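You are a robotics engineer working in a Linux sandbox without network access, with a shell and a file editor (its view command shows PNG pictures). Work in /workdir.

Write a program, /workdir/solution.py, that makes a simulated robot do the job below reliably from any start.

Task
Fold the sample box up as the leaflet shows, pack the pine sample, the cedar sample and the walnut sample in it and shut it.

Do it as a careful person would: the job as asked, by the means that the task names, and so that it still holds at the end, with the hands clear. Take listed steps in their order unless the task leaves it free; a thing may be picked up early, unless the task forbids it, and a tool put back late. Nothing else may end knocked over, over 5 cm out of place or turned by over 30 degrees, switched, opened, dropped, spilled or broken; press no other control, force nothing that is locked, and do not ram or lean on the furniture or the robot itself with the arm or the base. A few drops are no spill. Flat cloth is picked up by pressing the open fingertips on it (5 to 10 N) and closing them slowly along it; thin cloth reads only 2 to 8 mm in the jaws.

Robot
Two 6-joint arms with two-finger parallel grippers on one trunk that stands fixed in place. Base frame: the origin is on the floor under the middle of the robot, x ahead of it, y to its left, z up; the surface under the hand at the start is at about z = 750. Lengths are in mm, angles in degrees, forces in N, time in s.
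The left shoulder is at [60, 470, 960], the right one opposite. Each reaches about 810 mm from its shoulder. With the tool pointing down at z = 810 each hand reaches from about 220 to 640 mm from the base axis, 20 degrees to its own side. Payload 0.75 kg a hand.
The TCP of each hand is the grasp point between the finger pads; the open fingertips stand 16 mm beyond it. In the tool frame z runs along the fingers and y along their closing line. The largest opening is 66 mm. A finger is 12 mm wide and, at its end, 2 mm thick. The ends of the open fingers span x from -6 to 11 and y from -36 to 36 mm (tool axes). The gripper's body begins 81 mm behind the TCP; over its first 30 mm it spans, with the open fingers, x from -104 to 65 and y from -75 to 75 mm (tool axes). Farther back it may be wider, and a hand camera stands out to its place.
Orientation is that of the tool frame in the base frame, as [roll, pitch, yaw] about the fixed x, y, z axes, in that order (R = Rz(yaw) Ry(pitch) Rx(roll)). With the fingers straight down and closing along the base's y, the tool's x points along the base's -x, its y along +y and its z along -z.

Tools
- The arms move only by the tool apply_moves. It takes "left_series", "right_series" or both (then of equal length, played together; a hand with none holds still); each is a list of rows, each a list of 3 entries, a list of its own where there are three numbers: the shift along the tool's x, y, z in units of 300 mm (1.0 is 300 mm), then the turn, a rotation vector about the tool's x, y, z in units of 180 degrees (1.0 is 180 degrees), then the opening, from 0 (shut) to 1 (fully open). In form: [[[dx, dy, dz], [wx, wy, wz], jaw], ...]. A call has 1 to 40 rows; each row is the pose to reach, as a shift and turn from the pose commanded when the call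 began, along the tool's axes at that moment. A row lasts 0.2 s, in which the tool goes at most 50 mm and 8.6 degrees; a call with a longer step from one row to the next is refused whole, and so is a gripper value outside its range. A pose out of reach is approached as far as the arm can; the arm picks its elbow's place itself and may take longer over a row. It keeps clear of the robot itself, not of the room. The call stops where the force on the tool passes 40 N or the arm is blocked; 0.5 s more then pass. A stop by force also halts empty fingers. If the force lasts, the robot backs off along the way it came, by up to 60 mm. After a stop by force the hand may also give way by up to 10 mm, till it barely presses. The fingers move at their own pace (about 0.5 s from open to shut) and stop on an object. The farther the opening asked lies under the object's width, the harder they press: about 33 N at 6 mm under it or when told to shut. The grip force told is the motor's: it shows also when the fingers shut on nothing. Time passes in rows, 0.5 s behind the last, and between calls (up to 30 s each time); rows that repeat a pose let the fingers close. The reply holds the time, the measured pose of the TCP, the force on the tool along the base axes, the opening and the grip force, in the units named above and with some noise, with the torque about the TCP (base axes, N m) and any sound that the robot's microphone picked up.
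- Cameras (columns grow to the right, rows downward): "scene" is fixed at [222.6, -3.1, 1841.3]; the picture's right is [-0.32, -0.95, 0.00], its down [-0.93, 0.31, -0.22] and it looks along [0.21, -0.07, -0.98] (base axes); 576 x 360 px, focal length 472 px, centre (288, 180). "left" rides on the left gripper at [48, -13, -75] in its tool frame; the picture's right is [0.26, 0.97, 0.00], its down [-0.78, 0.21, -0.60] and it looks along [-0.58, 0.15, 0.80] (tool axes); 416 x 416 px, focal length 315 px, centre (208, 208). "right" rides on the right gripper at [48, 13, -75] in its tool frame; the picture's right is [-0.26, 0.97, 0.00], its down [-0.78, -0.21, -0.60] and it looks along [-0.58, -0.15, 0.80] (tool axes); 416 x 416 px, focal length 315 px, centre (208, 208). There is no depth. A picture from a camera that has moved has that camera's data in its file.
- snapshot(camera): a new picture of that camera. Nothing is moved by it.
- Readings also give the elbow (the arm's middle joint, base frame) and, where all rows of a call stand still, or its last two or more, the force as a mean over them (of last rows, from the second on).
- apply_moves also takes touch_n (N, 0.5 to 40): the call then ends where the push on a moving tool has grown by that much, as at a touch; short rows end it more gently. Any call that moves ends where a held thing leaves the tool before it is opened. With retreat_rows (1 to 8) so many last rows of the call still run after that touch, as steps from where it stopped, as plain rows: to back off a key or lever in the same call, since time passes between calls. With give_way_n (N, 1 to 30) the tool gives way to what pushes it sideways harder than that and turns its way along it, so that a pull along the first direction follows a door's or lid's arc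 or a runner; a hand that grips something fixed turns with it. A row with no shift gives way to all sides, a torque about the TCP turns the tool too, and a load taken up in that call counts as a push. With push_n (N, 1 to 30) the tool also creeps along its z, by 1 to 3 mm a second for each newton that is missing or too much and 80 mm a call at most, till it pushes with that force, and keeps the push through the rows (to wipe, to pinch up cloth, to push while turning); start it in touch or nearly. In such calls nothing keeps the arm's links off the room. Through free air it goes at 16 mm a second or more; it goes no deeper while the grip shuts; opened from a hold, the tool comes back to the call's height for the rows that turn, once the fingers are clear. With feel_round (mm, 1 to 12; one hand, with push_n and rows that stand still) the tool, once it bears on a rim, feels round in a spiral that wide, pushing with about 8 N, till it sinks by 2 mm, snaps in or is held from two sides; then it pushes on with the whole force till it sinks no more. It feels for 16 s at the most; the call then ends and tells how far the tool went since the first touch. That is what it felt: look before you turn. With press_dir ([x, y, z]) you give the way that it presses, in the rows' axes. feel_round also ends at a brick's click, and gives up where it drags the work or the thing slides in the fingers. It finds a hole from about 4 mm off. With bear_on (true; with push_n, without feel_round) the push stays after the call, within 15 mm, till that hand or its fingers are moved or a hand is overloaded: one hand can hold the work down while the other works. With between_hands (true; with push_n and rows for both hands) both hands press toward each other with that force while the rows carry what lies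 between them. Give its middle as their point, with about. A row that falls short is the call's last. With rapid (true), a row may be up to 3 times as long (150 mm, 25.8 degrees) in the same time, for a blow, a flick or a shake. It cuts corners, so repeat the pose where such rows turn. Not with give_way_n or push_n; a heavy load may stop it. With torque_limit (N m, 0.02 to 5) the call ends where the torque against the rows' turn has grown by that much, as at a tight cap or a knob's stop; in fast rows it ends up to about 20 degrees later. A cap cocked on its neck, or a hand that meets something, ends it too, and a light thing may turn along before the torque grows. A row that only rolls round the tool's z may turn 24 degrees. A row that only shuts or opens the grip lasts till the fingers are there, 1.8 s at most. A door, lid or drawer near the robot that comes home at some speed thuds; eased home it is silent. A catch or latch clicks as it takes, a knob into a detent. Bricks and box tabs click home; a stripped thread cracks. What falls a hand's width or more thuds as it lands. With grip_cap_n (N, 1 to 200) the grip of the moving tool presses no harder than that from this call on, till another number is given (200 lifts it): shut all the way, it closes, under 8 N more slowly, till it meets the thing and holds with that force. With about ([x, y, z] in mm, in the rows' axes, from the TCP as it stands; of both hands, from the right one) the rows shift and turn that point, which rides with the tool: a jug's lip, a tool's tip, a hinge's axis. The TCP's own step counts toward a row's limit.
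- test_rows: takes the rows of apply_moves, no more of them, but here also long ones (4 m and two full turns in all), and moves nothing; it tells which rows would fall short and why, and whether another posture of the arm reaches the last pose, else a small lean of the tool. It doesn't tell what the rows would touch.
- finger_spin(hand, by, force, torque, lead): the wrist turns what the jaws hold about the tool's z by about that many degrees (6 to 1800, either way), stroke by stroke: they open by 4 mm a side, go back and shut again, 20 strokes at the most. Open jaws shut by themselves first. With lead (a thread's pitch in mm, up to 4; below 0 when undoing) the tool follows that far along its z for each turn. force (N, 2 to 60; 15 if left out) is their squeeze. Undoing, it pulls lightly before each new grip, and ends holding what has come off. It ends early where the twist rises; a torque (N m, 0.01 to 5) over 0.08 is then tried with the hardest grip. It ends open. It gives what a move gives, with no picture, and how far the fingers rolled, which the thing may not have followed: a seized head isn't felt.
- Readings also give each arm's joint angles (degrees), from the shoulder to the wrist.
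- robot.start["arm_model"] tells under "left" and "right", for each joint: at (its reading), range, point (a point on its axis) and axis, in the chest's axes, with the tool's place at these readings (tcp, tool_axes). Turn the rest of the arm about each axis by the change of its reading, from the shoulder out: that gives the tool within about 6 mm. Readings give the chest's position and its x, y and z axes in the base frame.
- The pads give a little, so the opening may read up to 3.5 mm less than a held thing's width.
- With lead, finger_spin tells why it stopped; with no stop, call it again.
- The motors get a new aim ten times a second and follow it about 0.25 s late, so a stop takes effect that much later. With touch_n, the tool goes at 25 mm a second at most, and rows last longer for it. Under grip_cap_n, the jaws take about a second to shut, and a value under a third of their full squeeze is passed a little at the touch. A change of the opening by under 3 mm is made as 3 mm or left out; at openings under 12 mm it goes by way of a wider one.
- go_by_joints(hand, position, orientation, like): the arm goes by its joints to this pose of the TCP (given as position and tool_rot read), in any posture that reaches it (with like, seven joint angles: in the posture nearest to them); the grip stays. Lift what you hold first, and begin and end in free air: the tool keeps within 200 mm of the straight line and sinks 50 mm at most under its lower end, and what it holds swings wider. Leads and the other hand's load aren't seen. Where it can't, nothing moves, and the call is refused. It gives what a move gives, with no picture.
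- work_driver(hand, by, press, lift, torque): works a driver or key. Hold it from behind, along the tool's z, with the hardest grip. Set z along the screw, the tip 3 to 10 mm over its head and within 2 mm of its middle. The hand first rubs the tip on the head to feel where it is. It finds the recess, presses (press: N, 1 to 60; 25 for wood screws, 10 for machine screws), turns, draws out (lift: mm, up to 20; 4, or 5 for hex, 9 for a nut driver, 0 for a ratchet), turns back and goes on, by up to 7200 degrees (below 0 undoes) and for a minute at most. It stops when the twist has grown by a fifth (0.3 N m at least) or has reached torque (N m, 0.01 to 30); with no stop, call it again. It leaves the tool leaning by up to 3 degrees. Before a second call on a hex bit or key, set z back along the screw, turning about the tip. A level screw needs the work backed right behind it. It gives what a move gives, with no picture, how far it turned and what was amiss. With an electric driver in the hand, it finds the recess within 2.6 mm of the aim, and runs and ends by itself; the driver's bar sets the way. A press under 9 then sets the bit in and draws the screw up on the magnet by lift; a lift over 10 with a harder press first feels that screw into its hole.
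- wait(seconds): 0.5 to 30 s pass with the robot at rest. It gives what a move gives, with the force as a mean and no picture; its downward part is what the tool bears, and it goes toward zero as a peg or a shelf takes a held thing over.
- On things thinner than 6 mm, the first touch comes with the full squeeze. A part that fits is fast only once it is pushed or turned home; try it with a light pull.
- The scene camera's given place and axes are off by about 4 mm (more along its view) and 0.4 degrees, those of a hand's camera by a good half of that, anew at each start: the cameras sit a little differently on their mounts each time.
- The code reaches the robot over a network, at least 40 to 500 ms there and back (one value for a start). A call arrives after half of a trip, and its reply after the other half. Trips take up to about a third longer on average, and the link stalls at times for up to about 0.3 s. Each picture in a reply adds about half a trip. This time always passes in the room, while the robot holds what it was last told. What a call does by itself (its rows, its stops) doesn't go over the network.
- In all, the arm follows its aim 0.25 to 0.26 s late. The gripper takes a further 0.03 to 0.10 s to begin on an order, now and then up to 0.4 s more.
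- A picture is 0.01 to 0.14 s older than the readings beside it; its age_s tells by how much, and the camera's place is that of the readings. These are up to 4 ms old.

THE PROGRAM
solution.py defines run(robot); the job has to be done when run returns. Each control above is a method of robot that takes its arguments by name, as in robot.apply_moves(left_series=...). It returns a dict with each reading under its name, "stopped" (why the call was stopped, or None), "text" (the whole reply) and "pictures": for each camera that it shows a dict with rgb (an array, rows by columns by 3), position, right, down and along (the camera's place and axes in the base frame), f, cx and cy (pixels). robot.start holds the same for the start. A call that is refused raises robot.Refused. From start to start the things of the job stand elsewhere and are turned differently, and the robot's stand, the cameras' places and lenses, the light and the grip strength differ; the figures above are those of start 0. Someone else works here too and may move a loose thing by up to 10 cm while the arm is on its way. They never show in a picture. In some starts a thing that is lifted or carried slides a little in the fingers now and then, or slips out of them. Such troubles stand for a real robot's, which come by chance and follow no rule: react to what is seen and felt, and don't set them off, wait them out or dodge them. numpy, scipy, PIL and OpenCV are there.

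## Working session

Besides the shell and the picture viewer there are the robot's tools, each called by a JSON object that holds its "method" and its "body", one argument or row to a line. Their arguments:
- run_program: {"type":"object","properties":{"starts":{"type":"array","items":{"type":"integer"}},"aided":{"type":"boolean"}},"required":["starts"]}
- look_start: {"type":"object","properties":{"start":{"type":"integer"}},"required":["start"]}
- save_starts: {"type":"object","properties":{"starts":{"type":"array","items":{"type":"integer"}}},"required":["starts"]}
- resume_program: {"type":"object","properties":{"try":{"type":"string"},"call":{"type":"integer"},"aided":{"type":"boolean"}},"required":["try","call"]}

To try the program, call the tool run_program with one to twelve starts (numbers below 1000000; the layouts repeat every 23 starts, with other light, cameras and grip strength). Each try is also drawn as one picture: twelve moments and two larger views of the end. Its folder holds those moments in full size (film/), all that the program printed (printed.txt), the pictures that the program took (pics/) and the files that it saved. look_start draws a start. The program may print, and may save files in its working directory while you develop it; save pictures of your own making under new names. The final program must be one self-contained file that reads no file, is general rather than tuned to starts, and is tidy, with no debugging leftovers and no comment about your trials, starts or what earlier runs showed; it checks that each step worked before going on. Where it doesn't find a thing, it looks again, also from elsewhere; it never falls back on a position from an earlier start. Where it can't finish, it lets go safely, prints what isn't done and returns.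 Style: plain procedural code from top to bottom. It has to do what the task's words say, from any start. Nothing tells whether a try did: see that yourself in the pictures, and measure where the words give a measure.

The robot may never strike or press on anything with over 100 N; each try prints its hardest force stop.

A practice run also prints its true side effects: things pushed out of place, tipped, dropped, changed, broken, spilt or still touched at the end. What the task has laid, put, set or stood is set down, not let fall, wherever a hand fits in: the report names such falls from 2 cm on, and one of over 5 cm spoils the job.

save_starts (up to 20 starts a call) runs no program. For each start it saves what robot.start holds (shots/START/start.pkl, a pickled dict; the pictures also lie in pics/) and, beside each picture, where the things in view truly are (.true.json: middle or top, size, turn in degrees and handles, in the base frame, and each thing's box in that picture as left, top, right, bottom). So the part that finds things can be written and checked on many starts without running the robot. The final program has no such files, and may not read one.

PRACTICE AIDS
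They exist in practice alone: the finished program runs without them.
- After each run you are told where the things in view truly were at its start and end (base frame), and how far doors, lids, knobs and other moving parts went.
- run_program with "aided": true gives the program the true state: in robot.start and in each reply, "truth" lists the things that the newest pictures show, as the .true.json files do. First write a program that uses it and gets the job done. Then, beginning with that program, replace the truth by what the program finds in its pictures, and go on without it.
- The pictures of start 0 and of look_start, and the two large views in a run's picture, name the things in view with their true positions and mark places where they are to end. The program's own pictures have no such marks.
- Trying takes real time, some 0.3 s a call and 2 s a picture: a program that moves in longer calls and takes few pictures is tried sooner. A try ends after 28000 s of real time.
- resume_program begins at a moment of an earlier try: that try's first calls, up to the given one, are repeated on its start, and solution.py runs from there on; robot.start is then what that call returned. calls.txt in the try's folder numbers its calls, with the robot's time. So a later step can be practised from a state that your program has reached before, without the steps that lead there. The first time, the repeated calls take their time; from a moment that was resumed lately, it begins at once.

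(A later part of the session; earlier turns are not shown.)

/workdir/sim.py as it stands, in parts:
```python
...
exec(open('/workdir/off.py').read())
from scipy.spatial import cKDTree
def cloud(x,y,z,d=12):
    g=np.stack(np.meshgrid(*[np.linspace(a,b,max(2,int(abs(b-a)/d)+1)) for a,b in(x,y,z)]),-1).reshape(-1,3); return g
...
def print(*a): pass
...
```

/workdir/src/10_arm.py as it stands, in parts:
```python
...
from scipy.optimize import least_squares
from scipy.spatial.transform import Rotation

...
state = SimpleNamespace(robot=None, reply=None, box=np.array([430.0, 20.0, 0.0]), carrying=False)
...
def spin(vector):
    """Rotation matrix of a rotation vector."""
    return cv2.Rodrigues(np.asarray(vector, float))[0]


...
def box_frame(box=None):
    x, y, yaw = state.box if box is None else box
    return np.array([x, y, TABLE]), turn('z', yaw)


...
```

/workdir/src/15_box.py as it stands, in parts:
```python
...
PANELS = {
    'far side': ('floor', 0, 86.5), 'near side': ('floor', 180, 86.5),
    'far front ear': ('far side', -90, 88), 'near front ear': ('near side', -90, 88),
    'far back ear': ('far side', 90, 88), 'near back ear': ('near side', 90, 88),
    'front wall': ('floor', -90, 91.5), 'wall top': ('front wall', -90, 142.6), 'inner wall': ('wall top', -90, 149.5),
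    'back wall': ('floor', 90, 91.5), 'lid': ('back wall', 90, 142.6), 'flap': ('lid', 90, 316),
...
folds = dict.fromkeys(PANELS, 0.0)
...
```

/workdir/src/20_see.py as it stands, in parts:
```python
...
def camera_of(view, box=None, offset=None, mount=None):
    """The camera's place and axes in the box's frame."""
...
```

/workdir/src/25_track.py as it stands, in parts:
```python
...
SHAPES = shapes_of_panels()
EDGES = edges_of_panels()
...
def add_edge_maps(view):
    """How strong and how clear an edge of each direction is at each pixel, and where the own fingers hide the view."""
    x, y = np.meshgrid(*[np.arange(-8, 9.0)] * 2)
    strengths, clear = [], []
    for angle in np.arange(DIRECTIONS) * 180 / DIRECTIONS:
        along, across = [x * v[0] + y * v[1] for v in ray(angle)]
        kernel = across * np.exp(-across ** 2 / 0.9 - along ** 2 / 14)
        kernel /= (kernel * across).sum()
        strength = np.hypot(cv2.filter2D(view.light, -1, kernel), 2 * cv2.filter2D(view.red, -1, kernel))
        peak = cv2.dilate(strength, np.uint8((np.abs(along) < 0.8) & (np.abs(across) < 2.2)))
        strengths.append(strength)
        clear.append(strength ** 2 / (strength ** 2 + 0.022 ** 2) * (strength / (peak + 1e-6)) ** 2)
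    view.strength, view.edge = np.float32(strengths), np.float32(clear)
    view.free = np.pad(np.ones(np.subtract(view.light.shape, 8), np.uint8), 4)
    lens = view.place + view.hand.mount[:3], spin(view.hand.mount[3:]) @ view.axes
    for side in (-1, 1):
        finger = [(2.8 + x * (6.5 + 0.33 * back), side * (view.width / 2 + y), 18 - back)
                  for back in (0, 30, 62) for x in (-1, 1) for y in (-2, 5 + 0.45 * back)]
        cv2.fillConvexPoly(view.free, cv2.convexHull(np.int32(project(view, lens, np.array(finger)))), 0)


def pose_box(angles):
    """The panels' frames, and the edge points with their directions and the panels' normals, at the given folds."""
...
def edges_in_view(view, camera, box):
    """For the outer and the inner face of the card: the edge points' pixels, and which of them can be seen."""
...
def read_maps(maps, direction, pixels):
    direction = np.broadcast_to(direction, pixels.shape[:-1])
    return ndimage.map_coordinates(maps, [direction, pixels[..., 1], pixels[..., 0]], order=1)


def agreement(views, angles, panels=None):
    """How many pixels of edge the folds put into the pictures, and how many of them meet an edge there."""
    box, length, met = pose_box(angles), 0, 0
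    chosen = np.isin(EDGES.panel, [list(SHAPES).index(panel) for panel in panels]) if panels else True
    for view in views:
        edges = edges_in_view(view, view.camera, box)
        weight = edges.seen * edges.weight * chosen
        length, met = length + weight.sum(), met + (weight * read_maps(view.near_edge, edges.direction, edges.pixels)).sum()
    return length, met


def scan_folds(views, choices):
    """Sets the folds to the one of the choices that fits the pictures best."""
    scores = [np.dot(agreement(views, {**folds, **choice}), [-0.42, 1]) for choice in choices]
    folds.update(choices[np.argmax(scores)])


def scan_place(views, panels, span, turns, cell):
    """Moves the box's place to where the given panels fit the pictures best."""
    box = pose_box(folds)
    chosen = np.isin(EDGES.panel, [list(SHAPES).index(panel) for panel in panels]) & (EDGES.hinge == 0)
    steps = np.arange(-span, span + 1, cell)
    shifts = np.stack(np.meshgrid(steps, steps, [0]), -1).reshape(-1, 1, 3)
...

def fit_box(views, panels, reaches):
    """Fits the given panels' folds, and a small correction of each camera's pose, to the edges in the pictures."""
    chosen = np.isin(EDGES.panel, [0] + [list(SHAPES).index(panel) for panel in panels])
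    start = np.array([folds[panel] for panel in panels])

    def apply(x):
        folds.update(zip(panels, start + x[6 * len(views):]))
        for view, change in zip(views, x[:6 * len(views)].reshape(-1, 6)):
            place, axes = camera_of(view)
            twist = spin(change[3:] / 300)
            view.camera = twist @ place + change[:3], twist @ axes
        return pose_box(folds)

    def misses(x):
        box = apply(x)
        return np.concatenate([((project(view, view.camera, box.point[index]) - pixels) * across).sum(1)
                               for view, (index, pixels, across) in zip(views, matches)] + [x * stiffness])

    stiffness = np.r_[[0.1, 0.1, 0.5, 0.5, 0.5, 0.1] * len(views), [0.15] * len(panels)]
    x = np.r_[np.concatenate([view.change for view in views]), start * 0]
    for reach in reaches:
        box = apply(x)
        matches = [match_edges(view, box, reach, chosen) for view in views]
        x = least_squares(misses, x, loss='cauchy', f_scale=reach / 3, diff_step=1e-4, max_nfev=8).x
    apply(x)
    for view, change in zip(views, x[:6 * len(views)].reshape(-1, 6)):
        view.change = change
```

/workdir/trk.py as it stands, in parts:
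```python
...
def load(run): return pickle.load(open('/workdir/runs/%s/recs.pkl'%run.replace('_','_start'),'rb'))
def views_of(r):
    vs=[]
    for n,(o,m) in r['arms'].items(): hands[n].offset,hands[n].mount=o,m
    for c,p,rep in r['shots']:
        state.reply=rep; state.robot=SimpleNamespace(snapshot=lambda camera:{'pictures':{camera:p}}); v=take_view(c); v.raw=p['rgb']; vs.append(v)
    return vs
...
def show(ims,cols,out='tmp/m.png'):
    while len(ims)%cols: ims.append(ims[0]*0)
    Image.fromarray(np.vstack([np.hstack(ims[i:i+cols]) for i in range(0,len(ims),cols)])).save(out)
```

```bash
cd /workdir; cat src/50_lid.py src/60_pack.py src/dev.py body.py mk.py off.py trk.py tmp/k1.py
```

```text
def front_grip(tip=0, jaw=None, box=None, height=0, press=10):
    """The right hand's aim for holding the front wall, with the box tipped forward about that wall's foot."""
    tipped, foot = turn('x', tip), np.array([0, -93, 0])
    return aim(foot + tipped @ [0, 5, 20 + height], tipped @ lean(90, height / 5, 0), jaw or 0.12, 0,
               (0, 0, 0 if jaw else -press), not jaw, box)


def take_front():
    """Takes hold of the front wall with the right hand."""
    move(right=front_grip(jaw=0.5, height=50))
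    move(right=front_grip(jaw=0.5), step=20); settle('right')
    move(right=front_grip(), rest=2)


def leave_front():
    move(right=front_grip(press=0))
    move(right=front_grip(jaw=0.5), rest=2)
    move(right=front_grip(jaw=0.5, height=50))


def raise_lid():
    """Tips the box forward, gets a finger under the lid and pushes it up with the back wall."""
    rot = lean(-90, 45, -90)

    def behind(angle, radius=245):
        return aim((0, *([91.5, 4] + ray(angle)[0] * radius)), rot)

    def over(angle):
        return aim(on_panel('lid', (0, 295, -2), {'back wall': 90, 'lid': angle}), rot)

    take_front()
    move(left=[aim((0, 375, 60), rot), aim((0, 375, 7), rot)])
    move(right=[front_grip(a) for a in (4, 8)], rest=2)
    move(left=[behind(1), behind(8)], step=12)
    move(left=[behind(a) for a in (14, 20)], right=[front_grip(4), front_grip()])
    move(left=[behind(a) for a in range(28, 85, 8)] + [over(a) for a in range(5, 41, 5)])
    pause(5)
    move(left=[over(a) for a in (30, 20, 10)] + [behind(a) for a in range(84, 45, -8)] + [behind(45, 300)])
    move(left=behind(60, 380))


def wing_grip(side, angle, rise, slant, jaw=None, back=0, spot=(35, 272), knob=1):
    """The left hand's aim for holding the far (1) or near (-1) wing by its faces, from the lid's free end."""
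    wing = 'far wing' if side == 1 else 'near wing'
    angles = {**folds, wing: angle, 'back wall': folds['back wall'] + rise}
    z = -np.array([side * np.sin(np.radians(slant)), np.cos(np.radians(slant)), 0])
    x = np.cross(z, [0, 0, side * knob])
    x *= np.sign(x[0] * side * knob)
    rot = panel_frame(wing, angles)[1] @ np.array([x, np.cross(z, x), z]).T
    return aim(on_panel(wing, [side * (81.6 + spot[0]), spot[1] + back, 1.5], angles), rot, jaw or 0.045, 0,
               shut=not jaw)


def fold_wing(side):
    """Takes a wing by its faces and twists it in so far that it springs back to square."""
    rise = (58 if side == 1 else 50) - folds['back wall'] - folds['lid']
    knob = -side

    def grip(angle, jaw=None, back=0):
        return wing_grip(side, angle, rise * angle / 150, 30, jaw, back, knob=knob)

    take_front()
    move(left=[raised(grip(45, 0.6, 130), 30), grip(45, 0.6, 110), grip(0, 0.6, 50)])
    move(left=grip(0, 0.6), step=15); settle('left')
    move(left=grip(0), rest=2)
    for a0, a1 in ((0, 60), (60, 120), (120, 145), (145, 155)):
        move(left=[grip(a) for a in np.linspace(a0, a1, 6)[1:]])
    pause(6)
    move(left=[grip(135), grip(110)])
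    move(left=grip(100, 0.5), rest=2)
    move(left=grip(95, 0.5, 50), step=15)
    move(left=grip(70, 0.5, 130))
    leave_front()


def fold_flap():
    """Takes the flap by its faces and folds it to square; it is to stay springy, since that holds the lid shut."""
    def grip(angle, low, jaw=None, back=0):
        wall, lid = folds['back wall'] * (1 - low) + 8 * low, folds['lid'] * (1 - low) + 6 * low
        return aim(on_panel('flap', (0, 330 + back, 1.5), {'back wall': wall, 'lid': lid, 'flap': angle}),
                   lean(-90, 90 - wall - lid - angle, 0), jaw or 0.045, 0, shut=not jaw)

    take_front()
    move(left=[raised(grip(20, 0, 0.7, 90), 30), grip(10, 0, 0.7, 80), grip(0, 0, 0.7, 45)])
    move(left=grip(0, 0, 0.7), step=15)
    move(left=grip(0, 0), rest=2)
    move(left=[grip(108 * share, share) for share in np.linspace(0, 1, 10)])
    pause(6)
    move(left=[grip(a, (108 - a) / -48 + 1) for a in (92, 76, 60)])
    move(left=grip(60, 0, 0.7), rest=2)
    move(left=grip(60, 0, 0.7, 70))


def shift_box(new):
    """Draws the box, which the right hand holds by its front wall, to a new place."""
    move(right=[front_grip(press=1), front_grip(box=new, press=1)], step=12, swing=3)
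    move(right=front_grip(box=new))
    state.box = np.array(new, float)


def inside(x, y, z, jaw=None, push=0):
    """The right hand's aim over the box's floor; without a jaw it holds a sample."""
    return aim((x, y, z), lean(90, 20, 90), jaw or 0.56, push=(0, 0, -push), shut=not jaw)


def pack(place, slot):
    """Takes a sample, given by its middle and direction, across its width and sets it down in the box."""
    heading = place[2] % 180
    rot = lean(heading, 20, heading)

    def over(z, jaw=None):
        return room_aim([*place[:2], TABLE + z], rot, jaw or 0.56, shut=not jaw)

    move(right=over(110, 1)); take_view('right'); record('hover')
    move(right=over(36, 0.85), step=20); settle('right')
    move(right=over(16, 0.85), step=10)
    move(right=over(16), rest=2)
    state.carrying = True
    move(right=[over(20), over(52)], step=12); take_view('right'); record('held')
    move(right=[inside(slot, -170, 80), inside(slot, 4, 80), inside(slot, 4, 50)], step=20); settle('right')
    move(right=[inside(slot, 4, 25), inside(slot, 4, 19, push=3)], step=8, rest=1)
    state.carrying = False
    move(right=inside(slot, 4, 19))
    move(right=inside(slot, 4, 19, 0.7), rest=2)
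    move(right=[inside(slot, 4, 38, 0.7), inside(slot * 0.9, 0, 48, 0.85), inside(slot * 0.9, -10, 100, 0.85)], step=15)


def make_room():
    """Spreads the two outer samples with the backs of the fingers."""
    move(right=[inside(0, 4, 70, 0.1), inside(0, 4, 19, 0.1)], step=20)
    move(right=[inside(0, 4, 19, jaw) for jaw in np.linspace(0.2, 0.66, 5)], rest=1)
    move(right=[inside(0, 4, 36, 0.55), inside(0, -10, 100, 0.6)], step=20)


def shut_lid():
    """Brings the lid over with one hand, while the other first backs the box and then tucks the flap in."""
    def behind(wall, lid, out, tilt, jaw=0.0):
        place = on_panel('lid', (0, 142.6 + out, -1), {'back wall': wall, 'lid': lid})
        return aim(place, lean(-90, tilt, 0), jaw, -1)

    def corner(lid, gap=0, push=0):
        rear = np.array([0, 94 + gap, 41])
        line = on_panel('lid', [(0, 142.6 + out, -1) for out in np.arange(20, 80, 0.25)], {'back wall': 90, 'lid': lid})
        upper = line[np.abs(np.linalg.norm(line - rear, axis=1) - OPENING).argmin()]
        return aim(upper, lean(-90, np.degrees(np.arctan2(upper[2] - rear[2], rear[1] - upper[1])), 0), 1.0, -1,
                   (0, -push, 0))

    def stop(y=-94, z=26, push=0):
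        return aim((0, y, z), lean(90, 50, 90), 0.8, push=(0, 0, -push))

    def tuck(lid, flap, out=26, gap=0):
        place = on_panel('flap', (0, 316 + out, -gap), {'back wall': 90, 'lid': lid, 'flap': flap})
        return stop(place[1] - 3, place[2])

    wall, lid = folds['back wall'], folds['lid']
    move(right=[stop(-125, 90), stop(-110), stop()], step=20)
    start = on_panel('lid', (0, 300, -22))
    move(left=[aim(start + [0, 90, 230], lean(-90, 25, -30)), aim(start + [0, 70, 110], lean(-90, 45, 0)), aim(start + [0, 60, 0], lean(-90, 55, 0))])
    move(left=[behind(a, lid, 157, 55) for a in np.linspace(wall, 90, 9)])
    move(left=[behind(90, 25, 125, 55), behind(90, 32, 90, 52, 0.5), corner(38, 8)], step=15)
    move(left=[corner(44, 6), corner(50, 3), corner(56), corner(62), corner(66)], step=6)
    move(right=[stop(-125), stop(-130, 105), tuck(66, 60, gap=10)], step=20)
    move(right=[tuck(66, c) for c in (60, 75, 90, 105, 118)], step=6)
    move(right=[tuck(b, 120) for b in (69, 72, 75)], left=[corner(b) for b in (69, 72, 75)], step=6)
    move(right=[tuck(b, 120, r) for b, r in ((78, 23), (81, 15))], left=[corner(b) for b in (78, 81)], step=6)
    move(right=[stop(-110, 65), stop(-110, 90)], step=10)
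    move(right=[stop(-70, 95), stop(-70, 58, 10)], left=[corner(81), corner(88)], step=8)
    pause(8)
    move(left=corner(85, 6)); let_off('left'); let_off('right')

import pickle, os
np.set_printoptions(suppress=True,precision=1,linewidth=200)
state.calls=0; state.verbose=True
import sys,traceback
def log(*a):
    with open('log.txt','a') as f: print(*a,file=f)
def trace(rows):
    r=state.reply
    extra=[l[:150] for l in r['text'].split('\n') if not l.startswith(('t:','left_','right_','chest','left joints','right joints','stops so'))]
    o,ax=box_frame(); fr=sys._getframe(1)
    while fr.f_code.co_name in('send','move','travel'): fr=fr.f_back
    out='#%d %.0fs %s'%(state.calls,r['t'],fr.f_code.co_name)
    for n,h in hands.items():
        F=np.array(r[n+'_force'])@ax
        if n not in rows and np.linalg.norm(h.aim.push)<1: continue
        t=tip_now(h,h.aim.finger)
        out+=' | %s%s %s e%s F%s %.0f w%.1f/%.0f'%(n[0],'' if n in rows else '*',t.round().astype(int),t-(h.aim.tip-o)@ax,F.round().astype(int),np.linalg.norm(F),r[n+'_width'],r[n+'_finger_force'])
    out=re.sub(' +',' ',out).replace('[ ','[')
    log(out,*extra)
    if state.verbose or [l for l in extra if 'left the tool' not in l]: print(out,*extra)
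def guarded(f):
    try: f()
    except Exception as e: print('FAILED',state.calls,[x.name for x in traceback.extract_tb(e.__traceback__)][1:],repr(e)[:120])
SHOTS=[];RECS=[]
class Wrap:
    def __init__(s,r): s.r=r; s.Refused=r.Refused; s.start=r.start
    def __getattr__(s,k):
        def f(**kw):
            state.calls+=1; r=getattr(s.r,k)(**kw)
            if k=='snapshot': SHOTS.append((kw['camera'],r['pictures'][kw['camera']],{k:v for k,v in state.reply.items() if k.startswith(('left_','right_'))},r.get('truth')))
            return r
        return f
def things(r):
    t=r.get('truth',[]); t=t['things'] if isinstance(t,dict) else t
    T={x['name'].replace('sample box ',''):x for x in t}
    if 'sample box' in T and not('back wall' in T and 'lid' in T):
        b=T['sample box'];S=state.__dict__.setdefault('seen',{});ob=[]
        for k,p in(('lid',(0,229.3,1.5)),('flap',(0,336.5,1.5)),('far wing',(101.7,233,1.5)),('near wing',(-101.7,233,1.5))):
            if NAMES[k] in T: ob.append((k,p,(np.array(T[NAMES[k]]['centre'])-b['centre'])@turn('z',b['yaw'])+[0,0,1.5],T[NAMES[k]]))
        def ms(x):
            a={'back wall':x[0],'lid':x[1]};r=[(x[0]-S.get('back wall',0))*.01,(x[1]-S.get('lid',0))*.01]
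            for k,p,c,t in ob:
                r+=list((on_panel(k,p,{**a,k:t['now']})-c)[1:])
                if 'wing' in k: r+=[30*((np.degrees(np.arctan2(*(np.array(t['axis'])@turn('z',b['yaw']))[:0:-1]))-x[0]-x[1]+90)%180-90)]
            for i,k in enumerate(a):
                if k in T: r.append(50*(x[i]-T[k]['now']))
            return r
        if ob:
            x=least_squares(ms,[S.get('back wall',0),S.get('lid',0)]).x
            T.setdefault('back wall',{'now':round(x[0],1)});T.setdefault('lid',{'now':round(x[1],1)})
    state.__dict__.setdefault('seen',{}).update({k:v['now'] for k,v in T.items() if 'now' in v})
    return T
def truth(*cams):
    T={}
    for c in cams or('scene',): T.update(things(state.robot.snapshot(camera=c)))
    b=T.get('sample box',{})
    new={''.join(w[0] for w in k.split()):round(v['now']) for k,v in T.items() if 'now' in v}
    old=state.__dict__.setdefault('told',{})
    ch={k:v for k,v in sorted(new.items()) if abs(v-old.get(k,0))>=2}; old.update(ch)
    print('  T',*[int(c) for c in b.get('centre',[])],b.get('yaw'),b.get('tilt'),' '.join('%s=%d'%kv for kv in ch.items()))
    return T
def save(tag,quiet=False):
    pickle.dump(({k:v for k,v in vars(state).items() if k not in('robot','reply')}|{'folds':folds},hands),open('state_%s.pkl'%tag,'wb'))
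    if not quiet: print('SAVED',tag,'call',state.calls)
def begin(robot):
    state.robot=Wrap(robot); state.reply=robot.start
    if SAVED:
        s,h=pickle.loads(SAVED); vars(state).update(s); hands.update(h); state.verbose=True; folds.update(s.get('folds',{}))
        for x in hands.values(): vars(x.aim).setdefault('shut',False)
        if 'left_position' not in state.reply: state.reply=state.robot.wait(seconds=.5)
    else:
        for n in('left','right'): hands[n]=make_hand(n,robot.start); adopt_pose(hands[n])
NAMES={k:k.replace('far','right').replace('near','left').replace('wing','lid wing').replace('flap','lid flap') for k in PANELS}
def true_folds(*cams):
    T={}
    for c in cams or('scene',): T.update(things(state.robot.snapshot(camera=c)))
    return {k:state.seen[v] for k,v in NAMES.items() if v in state.seen}
def true_box():
    b=things(state.robot.snapshot(camera='scene'))['sample box']; return np.array([*b['centre'][:2],b['yaw']])
def anchor(): state.anchor=state.box-true_box()
def cheat():
    state.box=true_box()+state.anchor; folds.update(true_folds())
def keep(tag,*names):
    vs=[take_view(n) for n in names]; T=true_folds('scene',*names)
    pickle.dump((vs,state.box,true_box()+state.anchor,{**folds,**T},hands),open('view_%s.pkl'%tag,'wb'))
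def front(tag=''):
    f=true_folds(); a={k:f.get(k,np.nan) for k in('front wall','wall top','inner wall')}
    print('  ',tag,*a.values(),'sides',f.get('near side'),f.get('far side'),'tab',on_panel('inner wall',(0,-201,1.5),a)[1:] if np.isfinite(list(a.values())).all() else '')
def where(panel,flat):
    T=things(state.robot.snapshot(camera='scene'))
    if NAMES[panel] in T:
        o,ax=box_frame(); print('  model-truth',panel,on_panel(panel,flat)-(T[NAMES[panel]]['centre']+np.array([*state.anchor[:2],0])-o)@ax)
def resync(*ns):
    for n in ns: adopt_aim(hands[n]); travel(n,raised(hands[n].aim,1))
def true_samples():
    T={}
    for c in('scene','right'): T.update(things(state.robot.snapshot(camera=c)))
    return {k.split()[0]:np.array([*v['centre'][:2],v['yaw']])+state.anchor*[1,1,0] for k,v in T.items() if k.endswith(' sample')}
def record(tag,use=True):
    T={}
    if tag not in('hover','held'): T.update(things(state.robot.r.snapshot(camera='scene'))); state.calls+=1
    for c,p,r,t in SHOTS: T.update(things({'truth':t or []}))
    f={k:state.seen[v] for k,v in NAMES.items() if v in state.seen}
    b=T.get('sample box'); tb=None if b is None else np.array([*b['centre'][:2],b['yaw']])
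    S={k.split()[0]:np.array([*v['centre'],v['yaw'],v['tilt']]) for k,v in T.items() if k.endswith(' sample')}
    state.__dict__.setdefault('samples',{}).update(S)
    RECS.append(dict(tag=tag,call=state.calls,shots=[s[:3] for s in SHOTS],prior=(state.box.copy(),dict(folds)),box=tb,folds=f,seen=[k for k,v in NAMES.items() if v in T],samples=S,anchor=getattr(state,'anchor',None),arms={n:(h.offset,h.mount) for n,h in hands.items()}))
    SHOTS.clear(); pickle.dump(RECS,open('recs.pkl','wb'))
    if tag in('hover','held'): return
    old=state.__dict__.setdefault('told',{}); new={''.join(w[0] for w in k.split()):round(v) for k,v in f.items()}
    ch={k:v for k,v in new.items() if abs(v-old.get(k,0))>=2}; old.update(ch)
    log('==',tag); print(state.calls,tag,tb,' '.join('%s=%d'%kv for kv in ch.items()))
    if tag=='A': state.anchor=state.box-tb
    if use and tb is not None: state.box=tb+state.anchor; folds.update({k:v for k,v in f.items() if NAMES[k] in T})
    if use: save(tag,True)
def run(robot):
    begin(robot); state.verbose=False; guarded(job)
def job():
    for n in hands: travel(n,aside(n))
    find_blank(); calibrate(); record('cal',False); place_blank(); record('A')
    look('flat')
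    for side in (1,-1): fold_side(side); look('side%d'%side)
    for end in (1,-1):
        for side in (-1,1): fold_ear(side,end); look('ear%d%d'%(side,end))
    for side in (1,-1): right_side(side); look('up%d'%side)
    raise_front(); look('front'); roll_front(); lock_front(); look('locked')
    raise_lid(); shift_box((418,64,10)); leave_front(); folds['back wall']=40; look('lid')
    for side in (1,-1): fold_wing(side); look('wing%d'%side)
    fold_flap(); shift_box((400,40,0)); leave_front(); look('flap')
    for t in((400,-260),(520,-260)):
        move(right=view_aim('right',t,400,lean(0,0,20)),step=40,swing=8); take_view('right')
    record('samples')
    for k,slot in(('pine',38),('cedar',-38),('walnut',0)):
        if k=='walnut': make_room(); look('room')
        s=state.samples[k]; pack([s[0]+state.anchor[0],s[1]+state.anchor[1],s[3]],slot); look(k)
    shut_lid(); folds['lid']=90; look('shut')
import sys,glob
s=''.join(open(f).read() for f in sorted(glob.glob('src/[0-9]*.py')))+open('src/dev.py').read()
s+='SAVED=%r\n'%(open(sys.argv[1],'rb').read() if len(sys.argv)>1 else None)+open('body.py').read()
open('solution.py','w').write(s);compile(s,'solution.py','exec')
import glob,pickle
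exec(''.join(open(f).read() for f in sorted(glob.glob('/workdir/src/[0-9]*.py'))))
np.set_printoptions(suppress=True,precision=1,linewidth=200)
state.reply=pickle.load(open('/workdir/shots/0/start.pkl','rb'))
for n in('left','right'): hands[n]=make_hand(n,state.reply); adopt_pose(hands[n])
def trace(r): pass
def reach(n,g):
    h=hands[n];tcp=g.tip-g.rot@fingertip(g.jaw,g.finger);d=np.linalg.norm(tcp-200*g.rot[:,2]-[60,470*h.sign,960])
    try: return round(d),np.degrees(posture(h,g)).round().astype(int)
    except Trouble: return round(d),'X'
exec(open('/workdir/off.py').read())
import time
from PIL import Image
def log(*a): pass
def load(run): return pickle.load(open('/workdir/runs/%s/recs.pkl'%run.replace('_','_start'),'rb'))
def views_of(r):
    vs=[]
    for n,(o,m) in r['arms'].items(): hands[n].offset,hands[n].mount=o,m
    for c,p,rep in r['shots']:
        state.reply=rep; state.robot=SimpleNamespace(snapshot=lambda camera:{'pictures':{camera:p}}); v=take_view(c); v.raw=p['rgb']; vs.append(v)
    return vs
def overlay(v,cam=None,sc=2,txt='',ang=None):
    im=cv2.resize(np.ascontiguousarray(v.raw).astype('uint8'),None,fx=sc,fy=sc,interpolation=cv2.INTER_CUBIC)
    e=edges_in_view(v,cam or v.camera,pose_box(ang or folds))
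    for f in(0,1):
        for p,h in zip(e.pixels[f][e.seen[f]],EDGES.hinge[e.seen[f]]): cv2.circle(im,tuple(np.int32(((p+.5)*sc-.5)*16)),10,(0,255,0) if h==0 else (0,200,255),-1,cv2.LINE_AA,4)
    c=cv2.findContours(cv2.resize(v.free,None,fx=sc,fy=sc,interpolation=0),cv2.RETR_LIST,cv2.CHAIN_APPROX_SIMPLE)[0]; cv2.drawContours(im,c,-1,(255,0,255),1)
    cv2.putText(im,txt,(3,14),0,.5,(0,255,255),1); return im
def show(ims,cols,out='tmp/m.png'):
    while len(ims)%cols: ims.append(ims[0]*0)
    Image.fromarray(np.vstack([np.hstack(ims[i:i+cols]) for i in range(0,len(ims),cols)])).save(out)
exec(open('trk.py').read())
R={r['tag']:r for r in load('062_14')}
r=R['front']; vs=views_of(r); state.box=r['box']+r['anchor']; folds.update(r['folds']); folds.update({'far side':74,'near side':85,'front wall':45}); print(r['folds'],r['seen'])
t=time.time()
for v in vs: add_edge_maps(v); v.camera=camera_of(v); v.change=np.zeros(6); v.near_edge=v.edge
print(time.time()-t); t=time.time(); print(agreement(vs,folds),time.time()-t); t=time.time()
scan_folds(vs,[{'front wall':a} for a in range(0,110,2)]); print(time.time()-t,folds['front wall']); t=time.time()
fit_box(vs,list(PANELS),(4,3,2)); print(time.time()-t,{k:round(v,1) for k,v in folds.items()},[v.change for v in vs],agreement(vs,folds))
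show([overlay(v) for v in vs],2)
```

```bash
cd /workdir; python3 - <<'E'
s=open('src/25_track.py').read()
s=s.replace("""    view.strength, view.edge = np.float32(strengths), np.float32(clear)
""","""    view.strength, view.edge = np.float32(strengths), np.float32(clear)
    view.near_edge = np.array([cv2.GaussianBlur(cv2.dilate(m, np.ones((3, 3))), (0, 0), 0.7) for m in view.edge])
    view.camera, view.change = camera_of(view), np.zeros(6)
""")
s=s.replace('''    scores = [np.dot(agreement(views, {**folds, **choice}), [-0.42, 1]) for choice in choices]''','''    scores = [np.dot(agreement(views, {**folds, **choice}), [-0.5, 1]) for choice in choices]''')
s+='''

def share_seen(views, panels=None):
    """The share of the panels' edges that is found in the pictures."""
    length, met = agreement(views, folds, panels)
    return met / (length + 30)


def adopt_place(views):
    """Moves the box's place by what the cameras' corrections have in common."""
    change = np.mean([view.change for view in views], axis=0)
    state.box = state.box - [*(box_frame()[1] @ change[:3])[:2], np.degrees(change[5] / 300)]
    for view in views:
        view.change = view.change - change * [1, 1, 0, 0, 0, 1]
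        place, axes = camera_of(view)
        twist = spin(view.change[3:] / 300)
        view.camera = twist @ place + view.change[:3], twist @ axes


def track_box(views, changed, span, turns):
    """Finds the box's place and folds in the pictures; changed gives the angles that the last step may have left."""
    def moved(panel):
        return panel != 'floor' and (panel in changed or moved(PANELS[panel][0]))

    steady = [panel for panel in SHAPES if not moved(panel)]
    scan_place(views, steady, span, turns, 2 if span < 40 else 4)
    for view in views:
        view.camera, view.change = camera_of(view), np.zeros(6)
    fit_box(views, steady, [], (5, 3))
    loose = [panel for panel in PANELS if panel in changed or abs(folds[panel]) > 5]
    for panel in loose * 2:
        near = np.arange(-24, 25, 3)
        angles = np.arange(*changed[panel], 3) if panel in changed else folds[panel] + near
        scan_folds(views, [{panel: angle} for angle in angles])
    fit_box(views, list(SHAPES), loose, (4, 3, 2))
    adopt_place(views)
    return share_seen(views)
'''
s=s.replace('''def fit_box(views, panels, reaches):
    """Fits the given panels' folds, and a small correction of each camera's pose, to the edges in the pictures."""
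    chosen = np.isin(EDGES.panel, [0] + [list(SHAPES).index(panel) for panel in panels])
''','''def fit_box(views, shown, panels, reaches):
    """Fits the panels' folds, and a small correction of each camera's pose, to the edges of those shown."""
    chosen = np.isin(EDGES.panel, [list(SHAPES).index(panel) for panel in shown])
''')
open('src/25_track.py','w').write(s)
E
cat > tmp/k2.py <<'E'
exec(open('trk.py').read())
import sys
SIDE=(0,150);EAR=(-60,170)
CH={'flat':{},'side1':{'far side':SIDE,'far front ear':(-60,30),'far back ear':(-60,30)},'side-1':{'near side':SIDE,'near front ear':(-60,30),'near back ear':(-60,30)},
'ear-11':{'near side':(40,110),'near back ear':EAR},'ear11':{'far side':(40,110),'far back ear':EAR},'ear-1-1':{'near side':(40,110),'near front ear':EAR},'ear1-1':{'far side':(40,110),'far front ear':EAR},
'up1':{},'up-1':{},'front':{'front wall':(0,110),'wall top':(0,60),'inner wall':(0,90)}}
ab=lambda k:''.join(w[0] for w in k.split())
for run in sys.argv[1:]:
    R=load(run); folds.update(dict.fromkeys(folds,0.)); ims=[]
    for r in R:
        if r['tag']=='A': state.box=r['prior'][0]; anchor=state.box-r['box']
        if r['tag'] not in CH: continue
        vs=views_of(r)[-2:]; t=time.time()
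        for v in vs: add_edge_maps(v)
        q=track_box(vs,CH[r['tag']],20,range(-6,7,1))
        print(run,r['tag'],'%.2f %.1fs'%(q,time.time()-t),state.box-anchor-r['box'],' '.join('%s=%d%s'%(ab(k),round(v),'(%d)'%round(r['folds'][k]) if k in r['seen'] else '') for k,v in folds.items() if abs(v)>2 or abs(r['folds'].get(k,0))>2))
E
python3 tmp/k2.py 062_14 062_22 062_9
```

```text
062_14 flat 0.93 1.0s [ 1.6 -2.   0.1] 
062_14 side1 0.87 1.8s [ 1.1 -2.3  0. ] fs=108 ffe=-5(-6) fbe=-4(-6)
062_14 side-1 0.84 1.9s [ 2.7 -2.3  0.4] fs=86 ns=100 ffe=-5(-6) nfe=-3(-12) fbe=-4(-6) nbe=1(-12)
062_14 ear-11 0.81 2.1s [ 3.2 -2.5  0.3] fs=86 ns=101 ffe=-5(-6) nfe=-3(-12) fbe=-4(-6) nbe=64(91)
062_14 ear11 0.75 2.0s [ 1.6 -2.5  0.3] fs=109 ns=99 ffe=-5(-6) nfe=-3(-12) fbe=0(86) nbe=55(91)
062_14 ear-1-1 0.75 2.0s [ 0.4 -1.   0.1] fs=109 ns=102 ffe=-5(-6) nfe=-2(86) fbe=0(86) nbe=61(91)
062_14 ear1-1 0.73 2.0s [ 0.4 -0.3  0.2] fs=107 ns=104 ffe=0(90) nfe=-2(86) fbe=0(86) nbe=58(91)
062_14 up1 0.73 1.3s [ 0.9 -1.3 -0. ] fs=108 ns=103 ffe=0(86) nfe=-2(86) fbe=0(86) nbe=54(91)
062_14 up-1 0.75 1.5s [ 1.  -1.3  0. ] fs=109 ns=102 ffe=0(86) nfe=-2(86) fbe=0(86) nbe=70(91)
062_14 front 0.76 1.7s [ 1.5 -1.6  0.7] fs=107 ns=102 ffe=0(88) nfe=-2(86) fbe=0(86) nbe=66(91) fw=51(44) wt=13(17) iw=0(10)
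062_22 flat 0.94 1.0s [-1.9  0.6  0.2] 
062_22 side1 0.93 1.6s [-1.9  1.1  0.7] fs=83 fbe=-2(-1)
062_22 side-1 0.88 1.8s [-1.9  0.9  0.7] fs=83 ns=102 nfe=-1(-10) fbe=-2(-1) nbe=1(-10)
062_22 ear-11 0.86 2.1s [-1.4  0.9  0.7] fs=83 ns=101 nfe=-1(-10) fbe=-2(-1) nbe=0(91)
062_22 ear11 0.79 1.6s [-2.3  2.   0.7] fs=109 ns=101 nfe=-1(-10) fbe=-1(88) nbe=0(91)
062_22 ear-1-1 0.81 1.6s [-1.8  0.8  0.7] fs=107 ns=102 nfe=1(85) fbe=-1(88) nbe=0(91)
062_22 ear1-1 0.79 1.6s [-2.9  1.  -0.2] fs=108 ns=101 nfe=1(85) fbe=-1(88) nbe=0(91)
062_22 up1 0.80 1.3s [-1.9  1.  -0.2] fs=107 ns=102 nfe=1(85) fbe=-1(88) nbe=0(91)
062_22 up-1 0.80 1.3s [-2.3  0.8 -0.1] fs=109 ns=102 nfe=1(85) fbe=-1(88) nbe=0(91)
062_22 front 0.78 2.0s [-2.5  1.3  0.5] fs=107 ns=102 nfe=1(85) fbe=-1(87) nbe=0(91) fw=10(0) wt=-12(0)
062_9 flat 0.94 1.0s [-0.2 -1.6  0. ] 
062_9 side1 0.94 1.5s [-0.4 -0.7  0.9] fs=82
062_9 side-1 0.86 1.7s [ 0.1 -2.1 -0.1] fs=82 ns=102 nfe=0(-11) nbe=1(-11)
062_9 ear-11 0.83 1.7s [ 0.5 -1.3  0. ] fs=82 ns=101 nfe=0(-11) nbe=67(93)
062_9 ear11 0.82 1.8s [-0.2 -0.8  0.1] fs=65 ns=101 nfe=0(-11) fbe=55(56) nbe=67(93)
062_9 ear-1-1 0.81 1.9s [-0.6 -1.7 -0.1] fs=65 ns=100 nfe=0(85) fbe=55(56) nbe=61(93)
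062_9 ear1-1 0.82 2.1s [ 0.7 -2.1 -0.1] fs=55 ns=100 nfe=0(85) fbe=55(57) nbe=50(93)
062_9 up1 0.82 1.4s [ 0.3 -1.4  0.9] fs=57 ns=100 nfe=0(85) fbe=55(57) nbe=53(93)
062_9 up-1 0.85 1.7s [ 0.6 -2.3 -0.1] fs=57 ns=101 nfe=0(85) fbe=55(57) nbe=73(93)
062_9 front 0.84 1.9s [-0.4 -1.4  0.3] fs=56 ns=101 nfe=0(85) fbe=55(57) nbe=72(93) wt=44(40) iw=3(7)
```

```bash
cd /workdir; cat > tmp/k3.py <<'E'
exec(open('trk.py').read())
R={r['tag']:r for r in load('062_22')}
ims=[]
for tag in('side-1','ear1-1'):
    r=R[tag]; vs=views_of(r)[-2:]
    for v in vs: ims.append(cv2.resize(np.ascontiguousarray(v.raw).astype('uint8'),None,fx=1.7,fy=1.7,interpolation=cv2.INTER_CUBIC))
show(ims,2)
E
python3 tmp/k3.py
```

```text
(no output)
```

View /workdir/tmp/m.png

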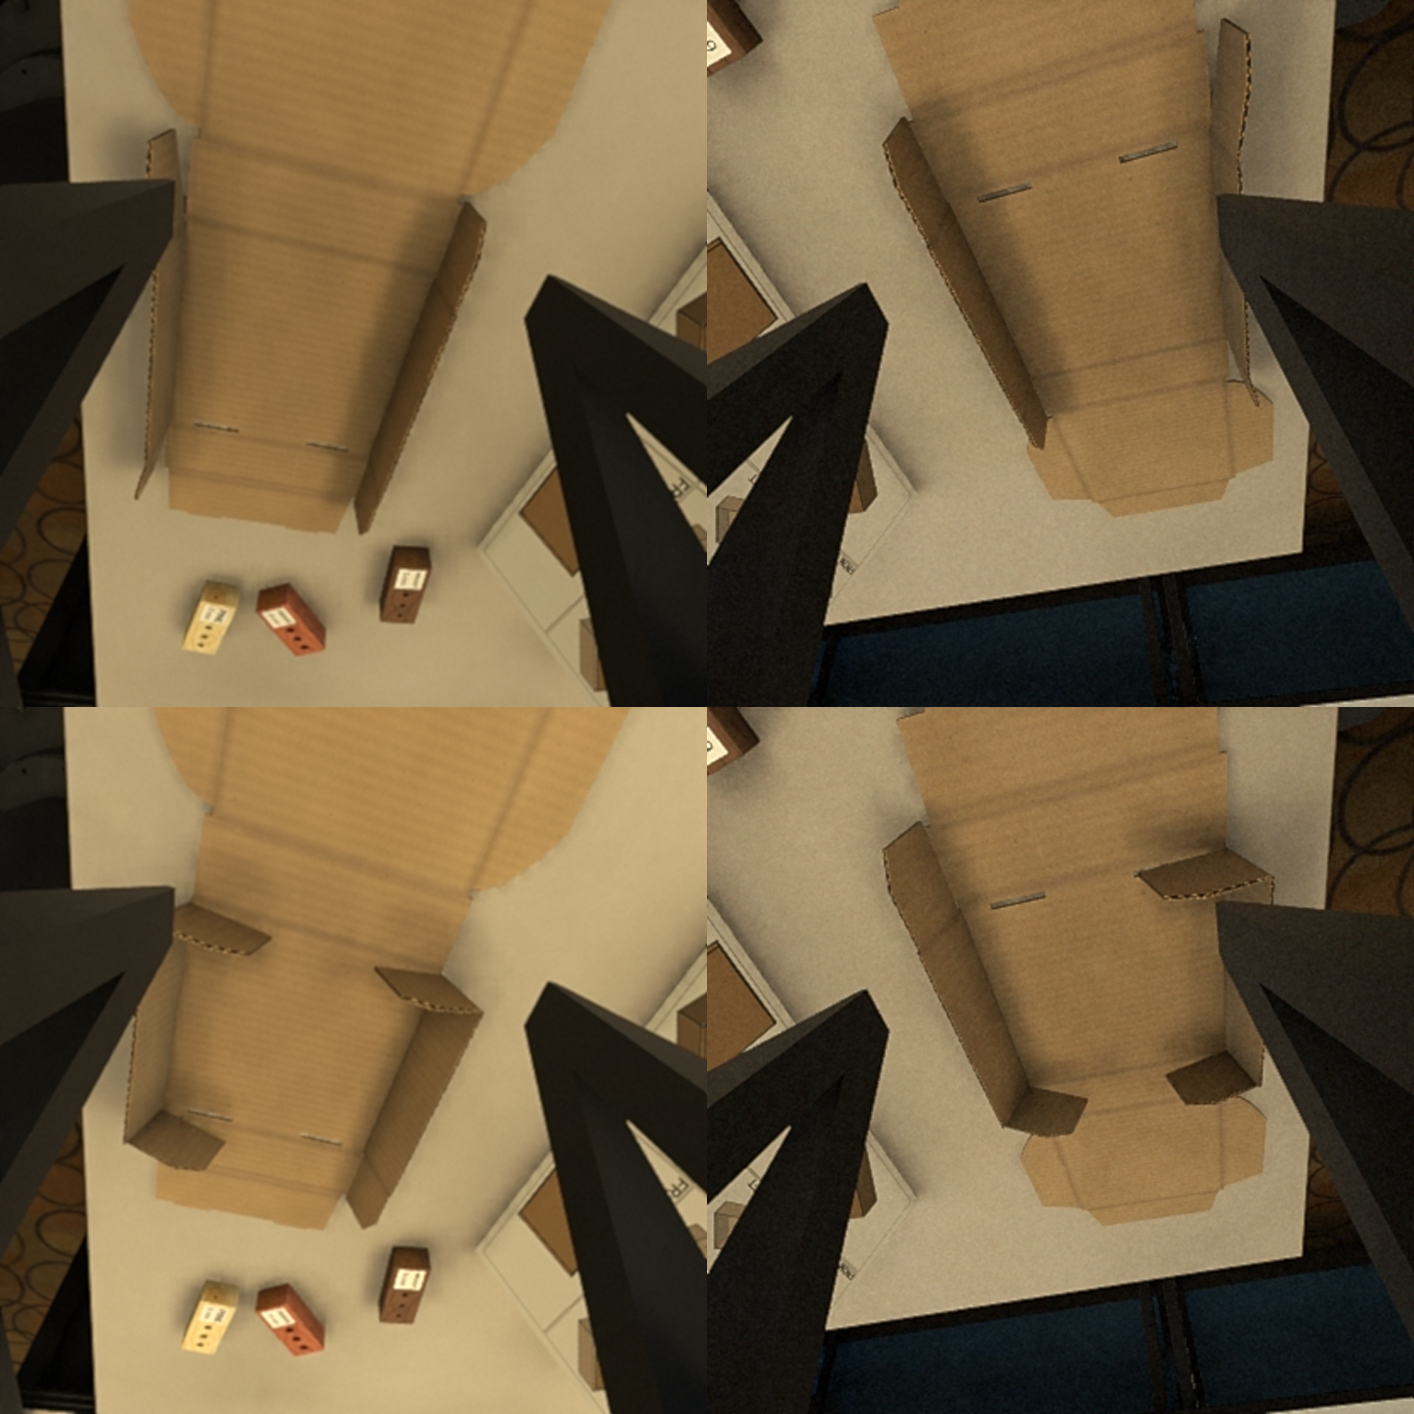

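```bash
cd /workdir; python3 - <<'E'
s=open('src/25_track.py').read()
a=s.index('def agreement'); b=s.index('def scan_folds')
s=s[:a]+'''def agreement(views, angles, panels=None):
    """How many pixels of edge the folds put into the pictures, and how many of them meet an edge there.

    Edges that fall on one another count once.
    """
    box, length, met = pose_box(angles), 0, 0
    chosen = np.isin(EDGES.panel, [list(SHAPES).index(panel) for panel in panels]) if panels else True
    for view in views:
        edges = edges_in_view(view, view.camera, box)
        face, index = np.nonzero(edges.seen & chosen)
        pixels, across, weight = edges.pixels[face, index], edges.across[index], edges.weight[index]
        i, j = cKDTree(pixels).query_pairs(12, output_type='ndarray').T
        gap = pixels[j] - pixels[i]
        shared = (np.abs((across[i] * across[j]).sum(1)) > 0.94) * np.maximum(0, 1 - np.hypot(*gap.T) / 12)
        shared *= np.clip(5 - np.abs((gap * across[i]).sum(1)), 0, 1)
        crowd = weight + np.bincount(i, shared * weight[j], len(index)) + np.bincount(j, shared * weight[i], len(index))
        weight = weight / np.maximum(1, crowd / 12)
        length, met = length + weight.sum(), met + weight @ read_maps(view.near_edge, edges.direction[index], pixels)
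    return length, met


'''+s[b:]
s=s.replace("[-0.5, 1]","[-0.4, 1]")
open('src/25_track.py','w').write(s)
s=open('src/10_arm.py').read()
s=s.replace("from scipy.spatial.transform","from scipy.spatial import cKDTree\nfrom scipy.spatial.transform")
open('src/10_arm.py','w').write(s)
E
python3 tmp/k2.py 062_14 062_22 062_9
```

```text
062_14 flat 0.93 1.1s [ 1.6 -2.   0.1] 
062_14 side1 0.93 1.9s [ 1.3 -1.3  0.1] fs=85 ffe=-7(-6) fbe=-8(-6)
062_14 side-1 0.85 2.6s [ 2.  -2.   0.3] fs=85 ns=101 ffe=-7(-6) nfe=-15(-12) fbe=-7(-6) nbe=-23(-12)
062_14 ear-11 0.91 2.4s [ 1.9 -2.3  0.1] fs=85 ns=77 ffe=-7(-6) nfe=-13(-12) fbe=-7(-6) nbe=89(91)
062_14 ear11 0.91 2.4s [ 0.8 -2.5  0.2] fs=72 ns=78 ffe=-7(-6) nfe=-13(-12) fbe=84(86) nbe=88(91)
062_14 ear-1-1 0.92 2.7s [ 0.9 -1.5  0.1] fs=72 ns=73 ffe=-7(-6) nfe=88(86) fbe=85(86) nbe=89(91)
062_14 ear1-1 0.92 2.2s [ 1.5 -1.2  0.2] fs=63 ns=73 ffe=89(90) nfe=87(86) fbe=85(86) nbe=89(91)
062_14 up1 0.92 1.9s [ 1.4 -1.9  0. ] fs=71 ns=73 ffe=86(86) nfe=86(86) fbe=85(86) nbe=89(91)
062_14 up-1 0.90 1.7s [ 1.1 -1.3  0.1] fs=72 ns=86 ffe=86(86) nfe=87(86) fbe=84(86) nbe=89(91)
062_14 front 0.89 2.5s [ 1.6 -1.3  0.7] fs=71 ns=85 ffe=89(88) nfe=89(86) fbe=84(86) nbe=89(91) fw=45(44) wt=29(17) iw=-7(10)
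062_22 flat 0.94 1.0s [-1.9  0.6  0.2] 
062_22 side1 0.93 1.7s [-1.9  1.1  0.7] fs=83 fbe=-2(-1)
062_22 side-1 0.86 2.0s [-2.   0.6  0.7] fs=83 ns=102 nfe=-21(-10) fbe=-2(-1) nbe=-23(-10)
062_22 ear-11 0.84 2.2s [-1.4  0.5  0.7] fs=83 ns=101 nfe=-25(-10) fbe=-2(-1) nbe=100(91)
062_22 ear11 0.84 2.5s [-1.8  1.7  0.7] fs=71 ns=101 nfe=-25(-10) fbe=86(88) nbe=95(91)
062_22 ear-1-1 0.85 2.1s [-1.6  1.   0.7] fs=70 ns=101 nfe=55(85) fbe=86(88) nbe=104(91)
062_22 ear1-1 0.84 2.4s [-2.3  1.5 -0.2] fs=64 ns=100 ffe=-3(-2) nfe=59(85) fbe=86(88) nbe=104(91)
062_22 up1 0.82 1.8s [-2.6  0.5 -0.4] fs=74 ns=101 ffe=-3(-2) nfe=51(85) fbe=86(88) nbe=102(91)
062_22 up-1 0.86 1.8s [-1.8  0.9 -0.2] fs=75 ns=101 ffe=-3(-1) nfe=67(85) fbe=86(88) nbe=92(91)
062_22 front 0.91 2.4s [-2.2  1.   0.5] fs=74 ns=84 ffe=-3(-1) nfe=86(85) fbe=86(87) nbe=89(91) fw=2(0) iw=-4(0)
062_9 flat 0.94 1.0s [-0.2 -1.6  0. ] 
062_9 side1 0.94 1.8s [-0.4 -0.7  0.9] fs=82
062_9 side-1 0.84 2.1s [ 0.1 -2.1 -0. ] fs=82 ns=102 nfe=-22(-11) nbe=-22(-11)
062_9 ear-11 0.83 2.1s [ 0.7 -1.5 -0. ] fs=82 ns=95 nfe=-23(-11) nbe=73(93)
062_9 ear11 0.82 2.2s [ 0.1 -1.2  0. ] fs=66 ns=98 nfe=-25(-11) fbe=55(56) nbe=69(93)
062_9 ear-1-1 0.82 2.3s [-0.5 -1.7 -0.1] fs=65 ns=104 nfe=122(85) fbe=55(56) nbe=57(93)
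062_9 ear1-1 0.82 2.5s [ 0.3 -1.5 -0. ] fs=55 ns=102 ffe=-2(-1) nfe=122(85) fbe=54(57) nbe=48(93)
062_9 up1 0.83 1.8s [ 0.1 -1.3  0.9] fs=57 ns=101 ffe=-2(-1) nfe=121(85) fbe=55(57) nbe=53(93)
062_9 up-1 0.86 1.9s [ 0.4 -1.9 -0.1] fs=57 ns=102 ffe=-2(-1) nfe=100(85) fbe=55(57) nbe=72(93)
062_9 front 0.82 2.3s [-0.1 -0.5  0.3] fs=57 ns=100 ffe=-2(-1) nfe=83(85) fbe=55(57) nbe=76(93) fw=7(0) wt=19(40) iw=0(7)
```

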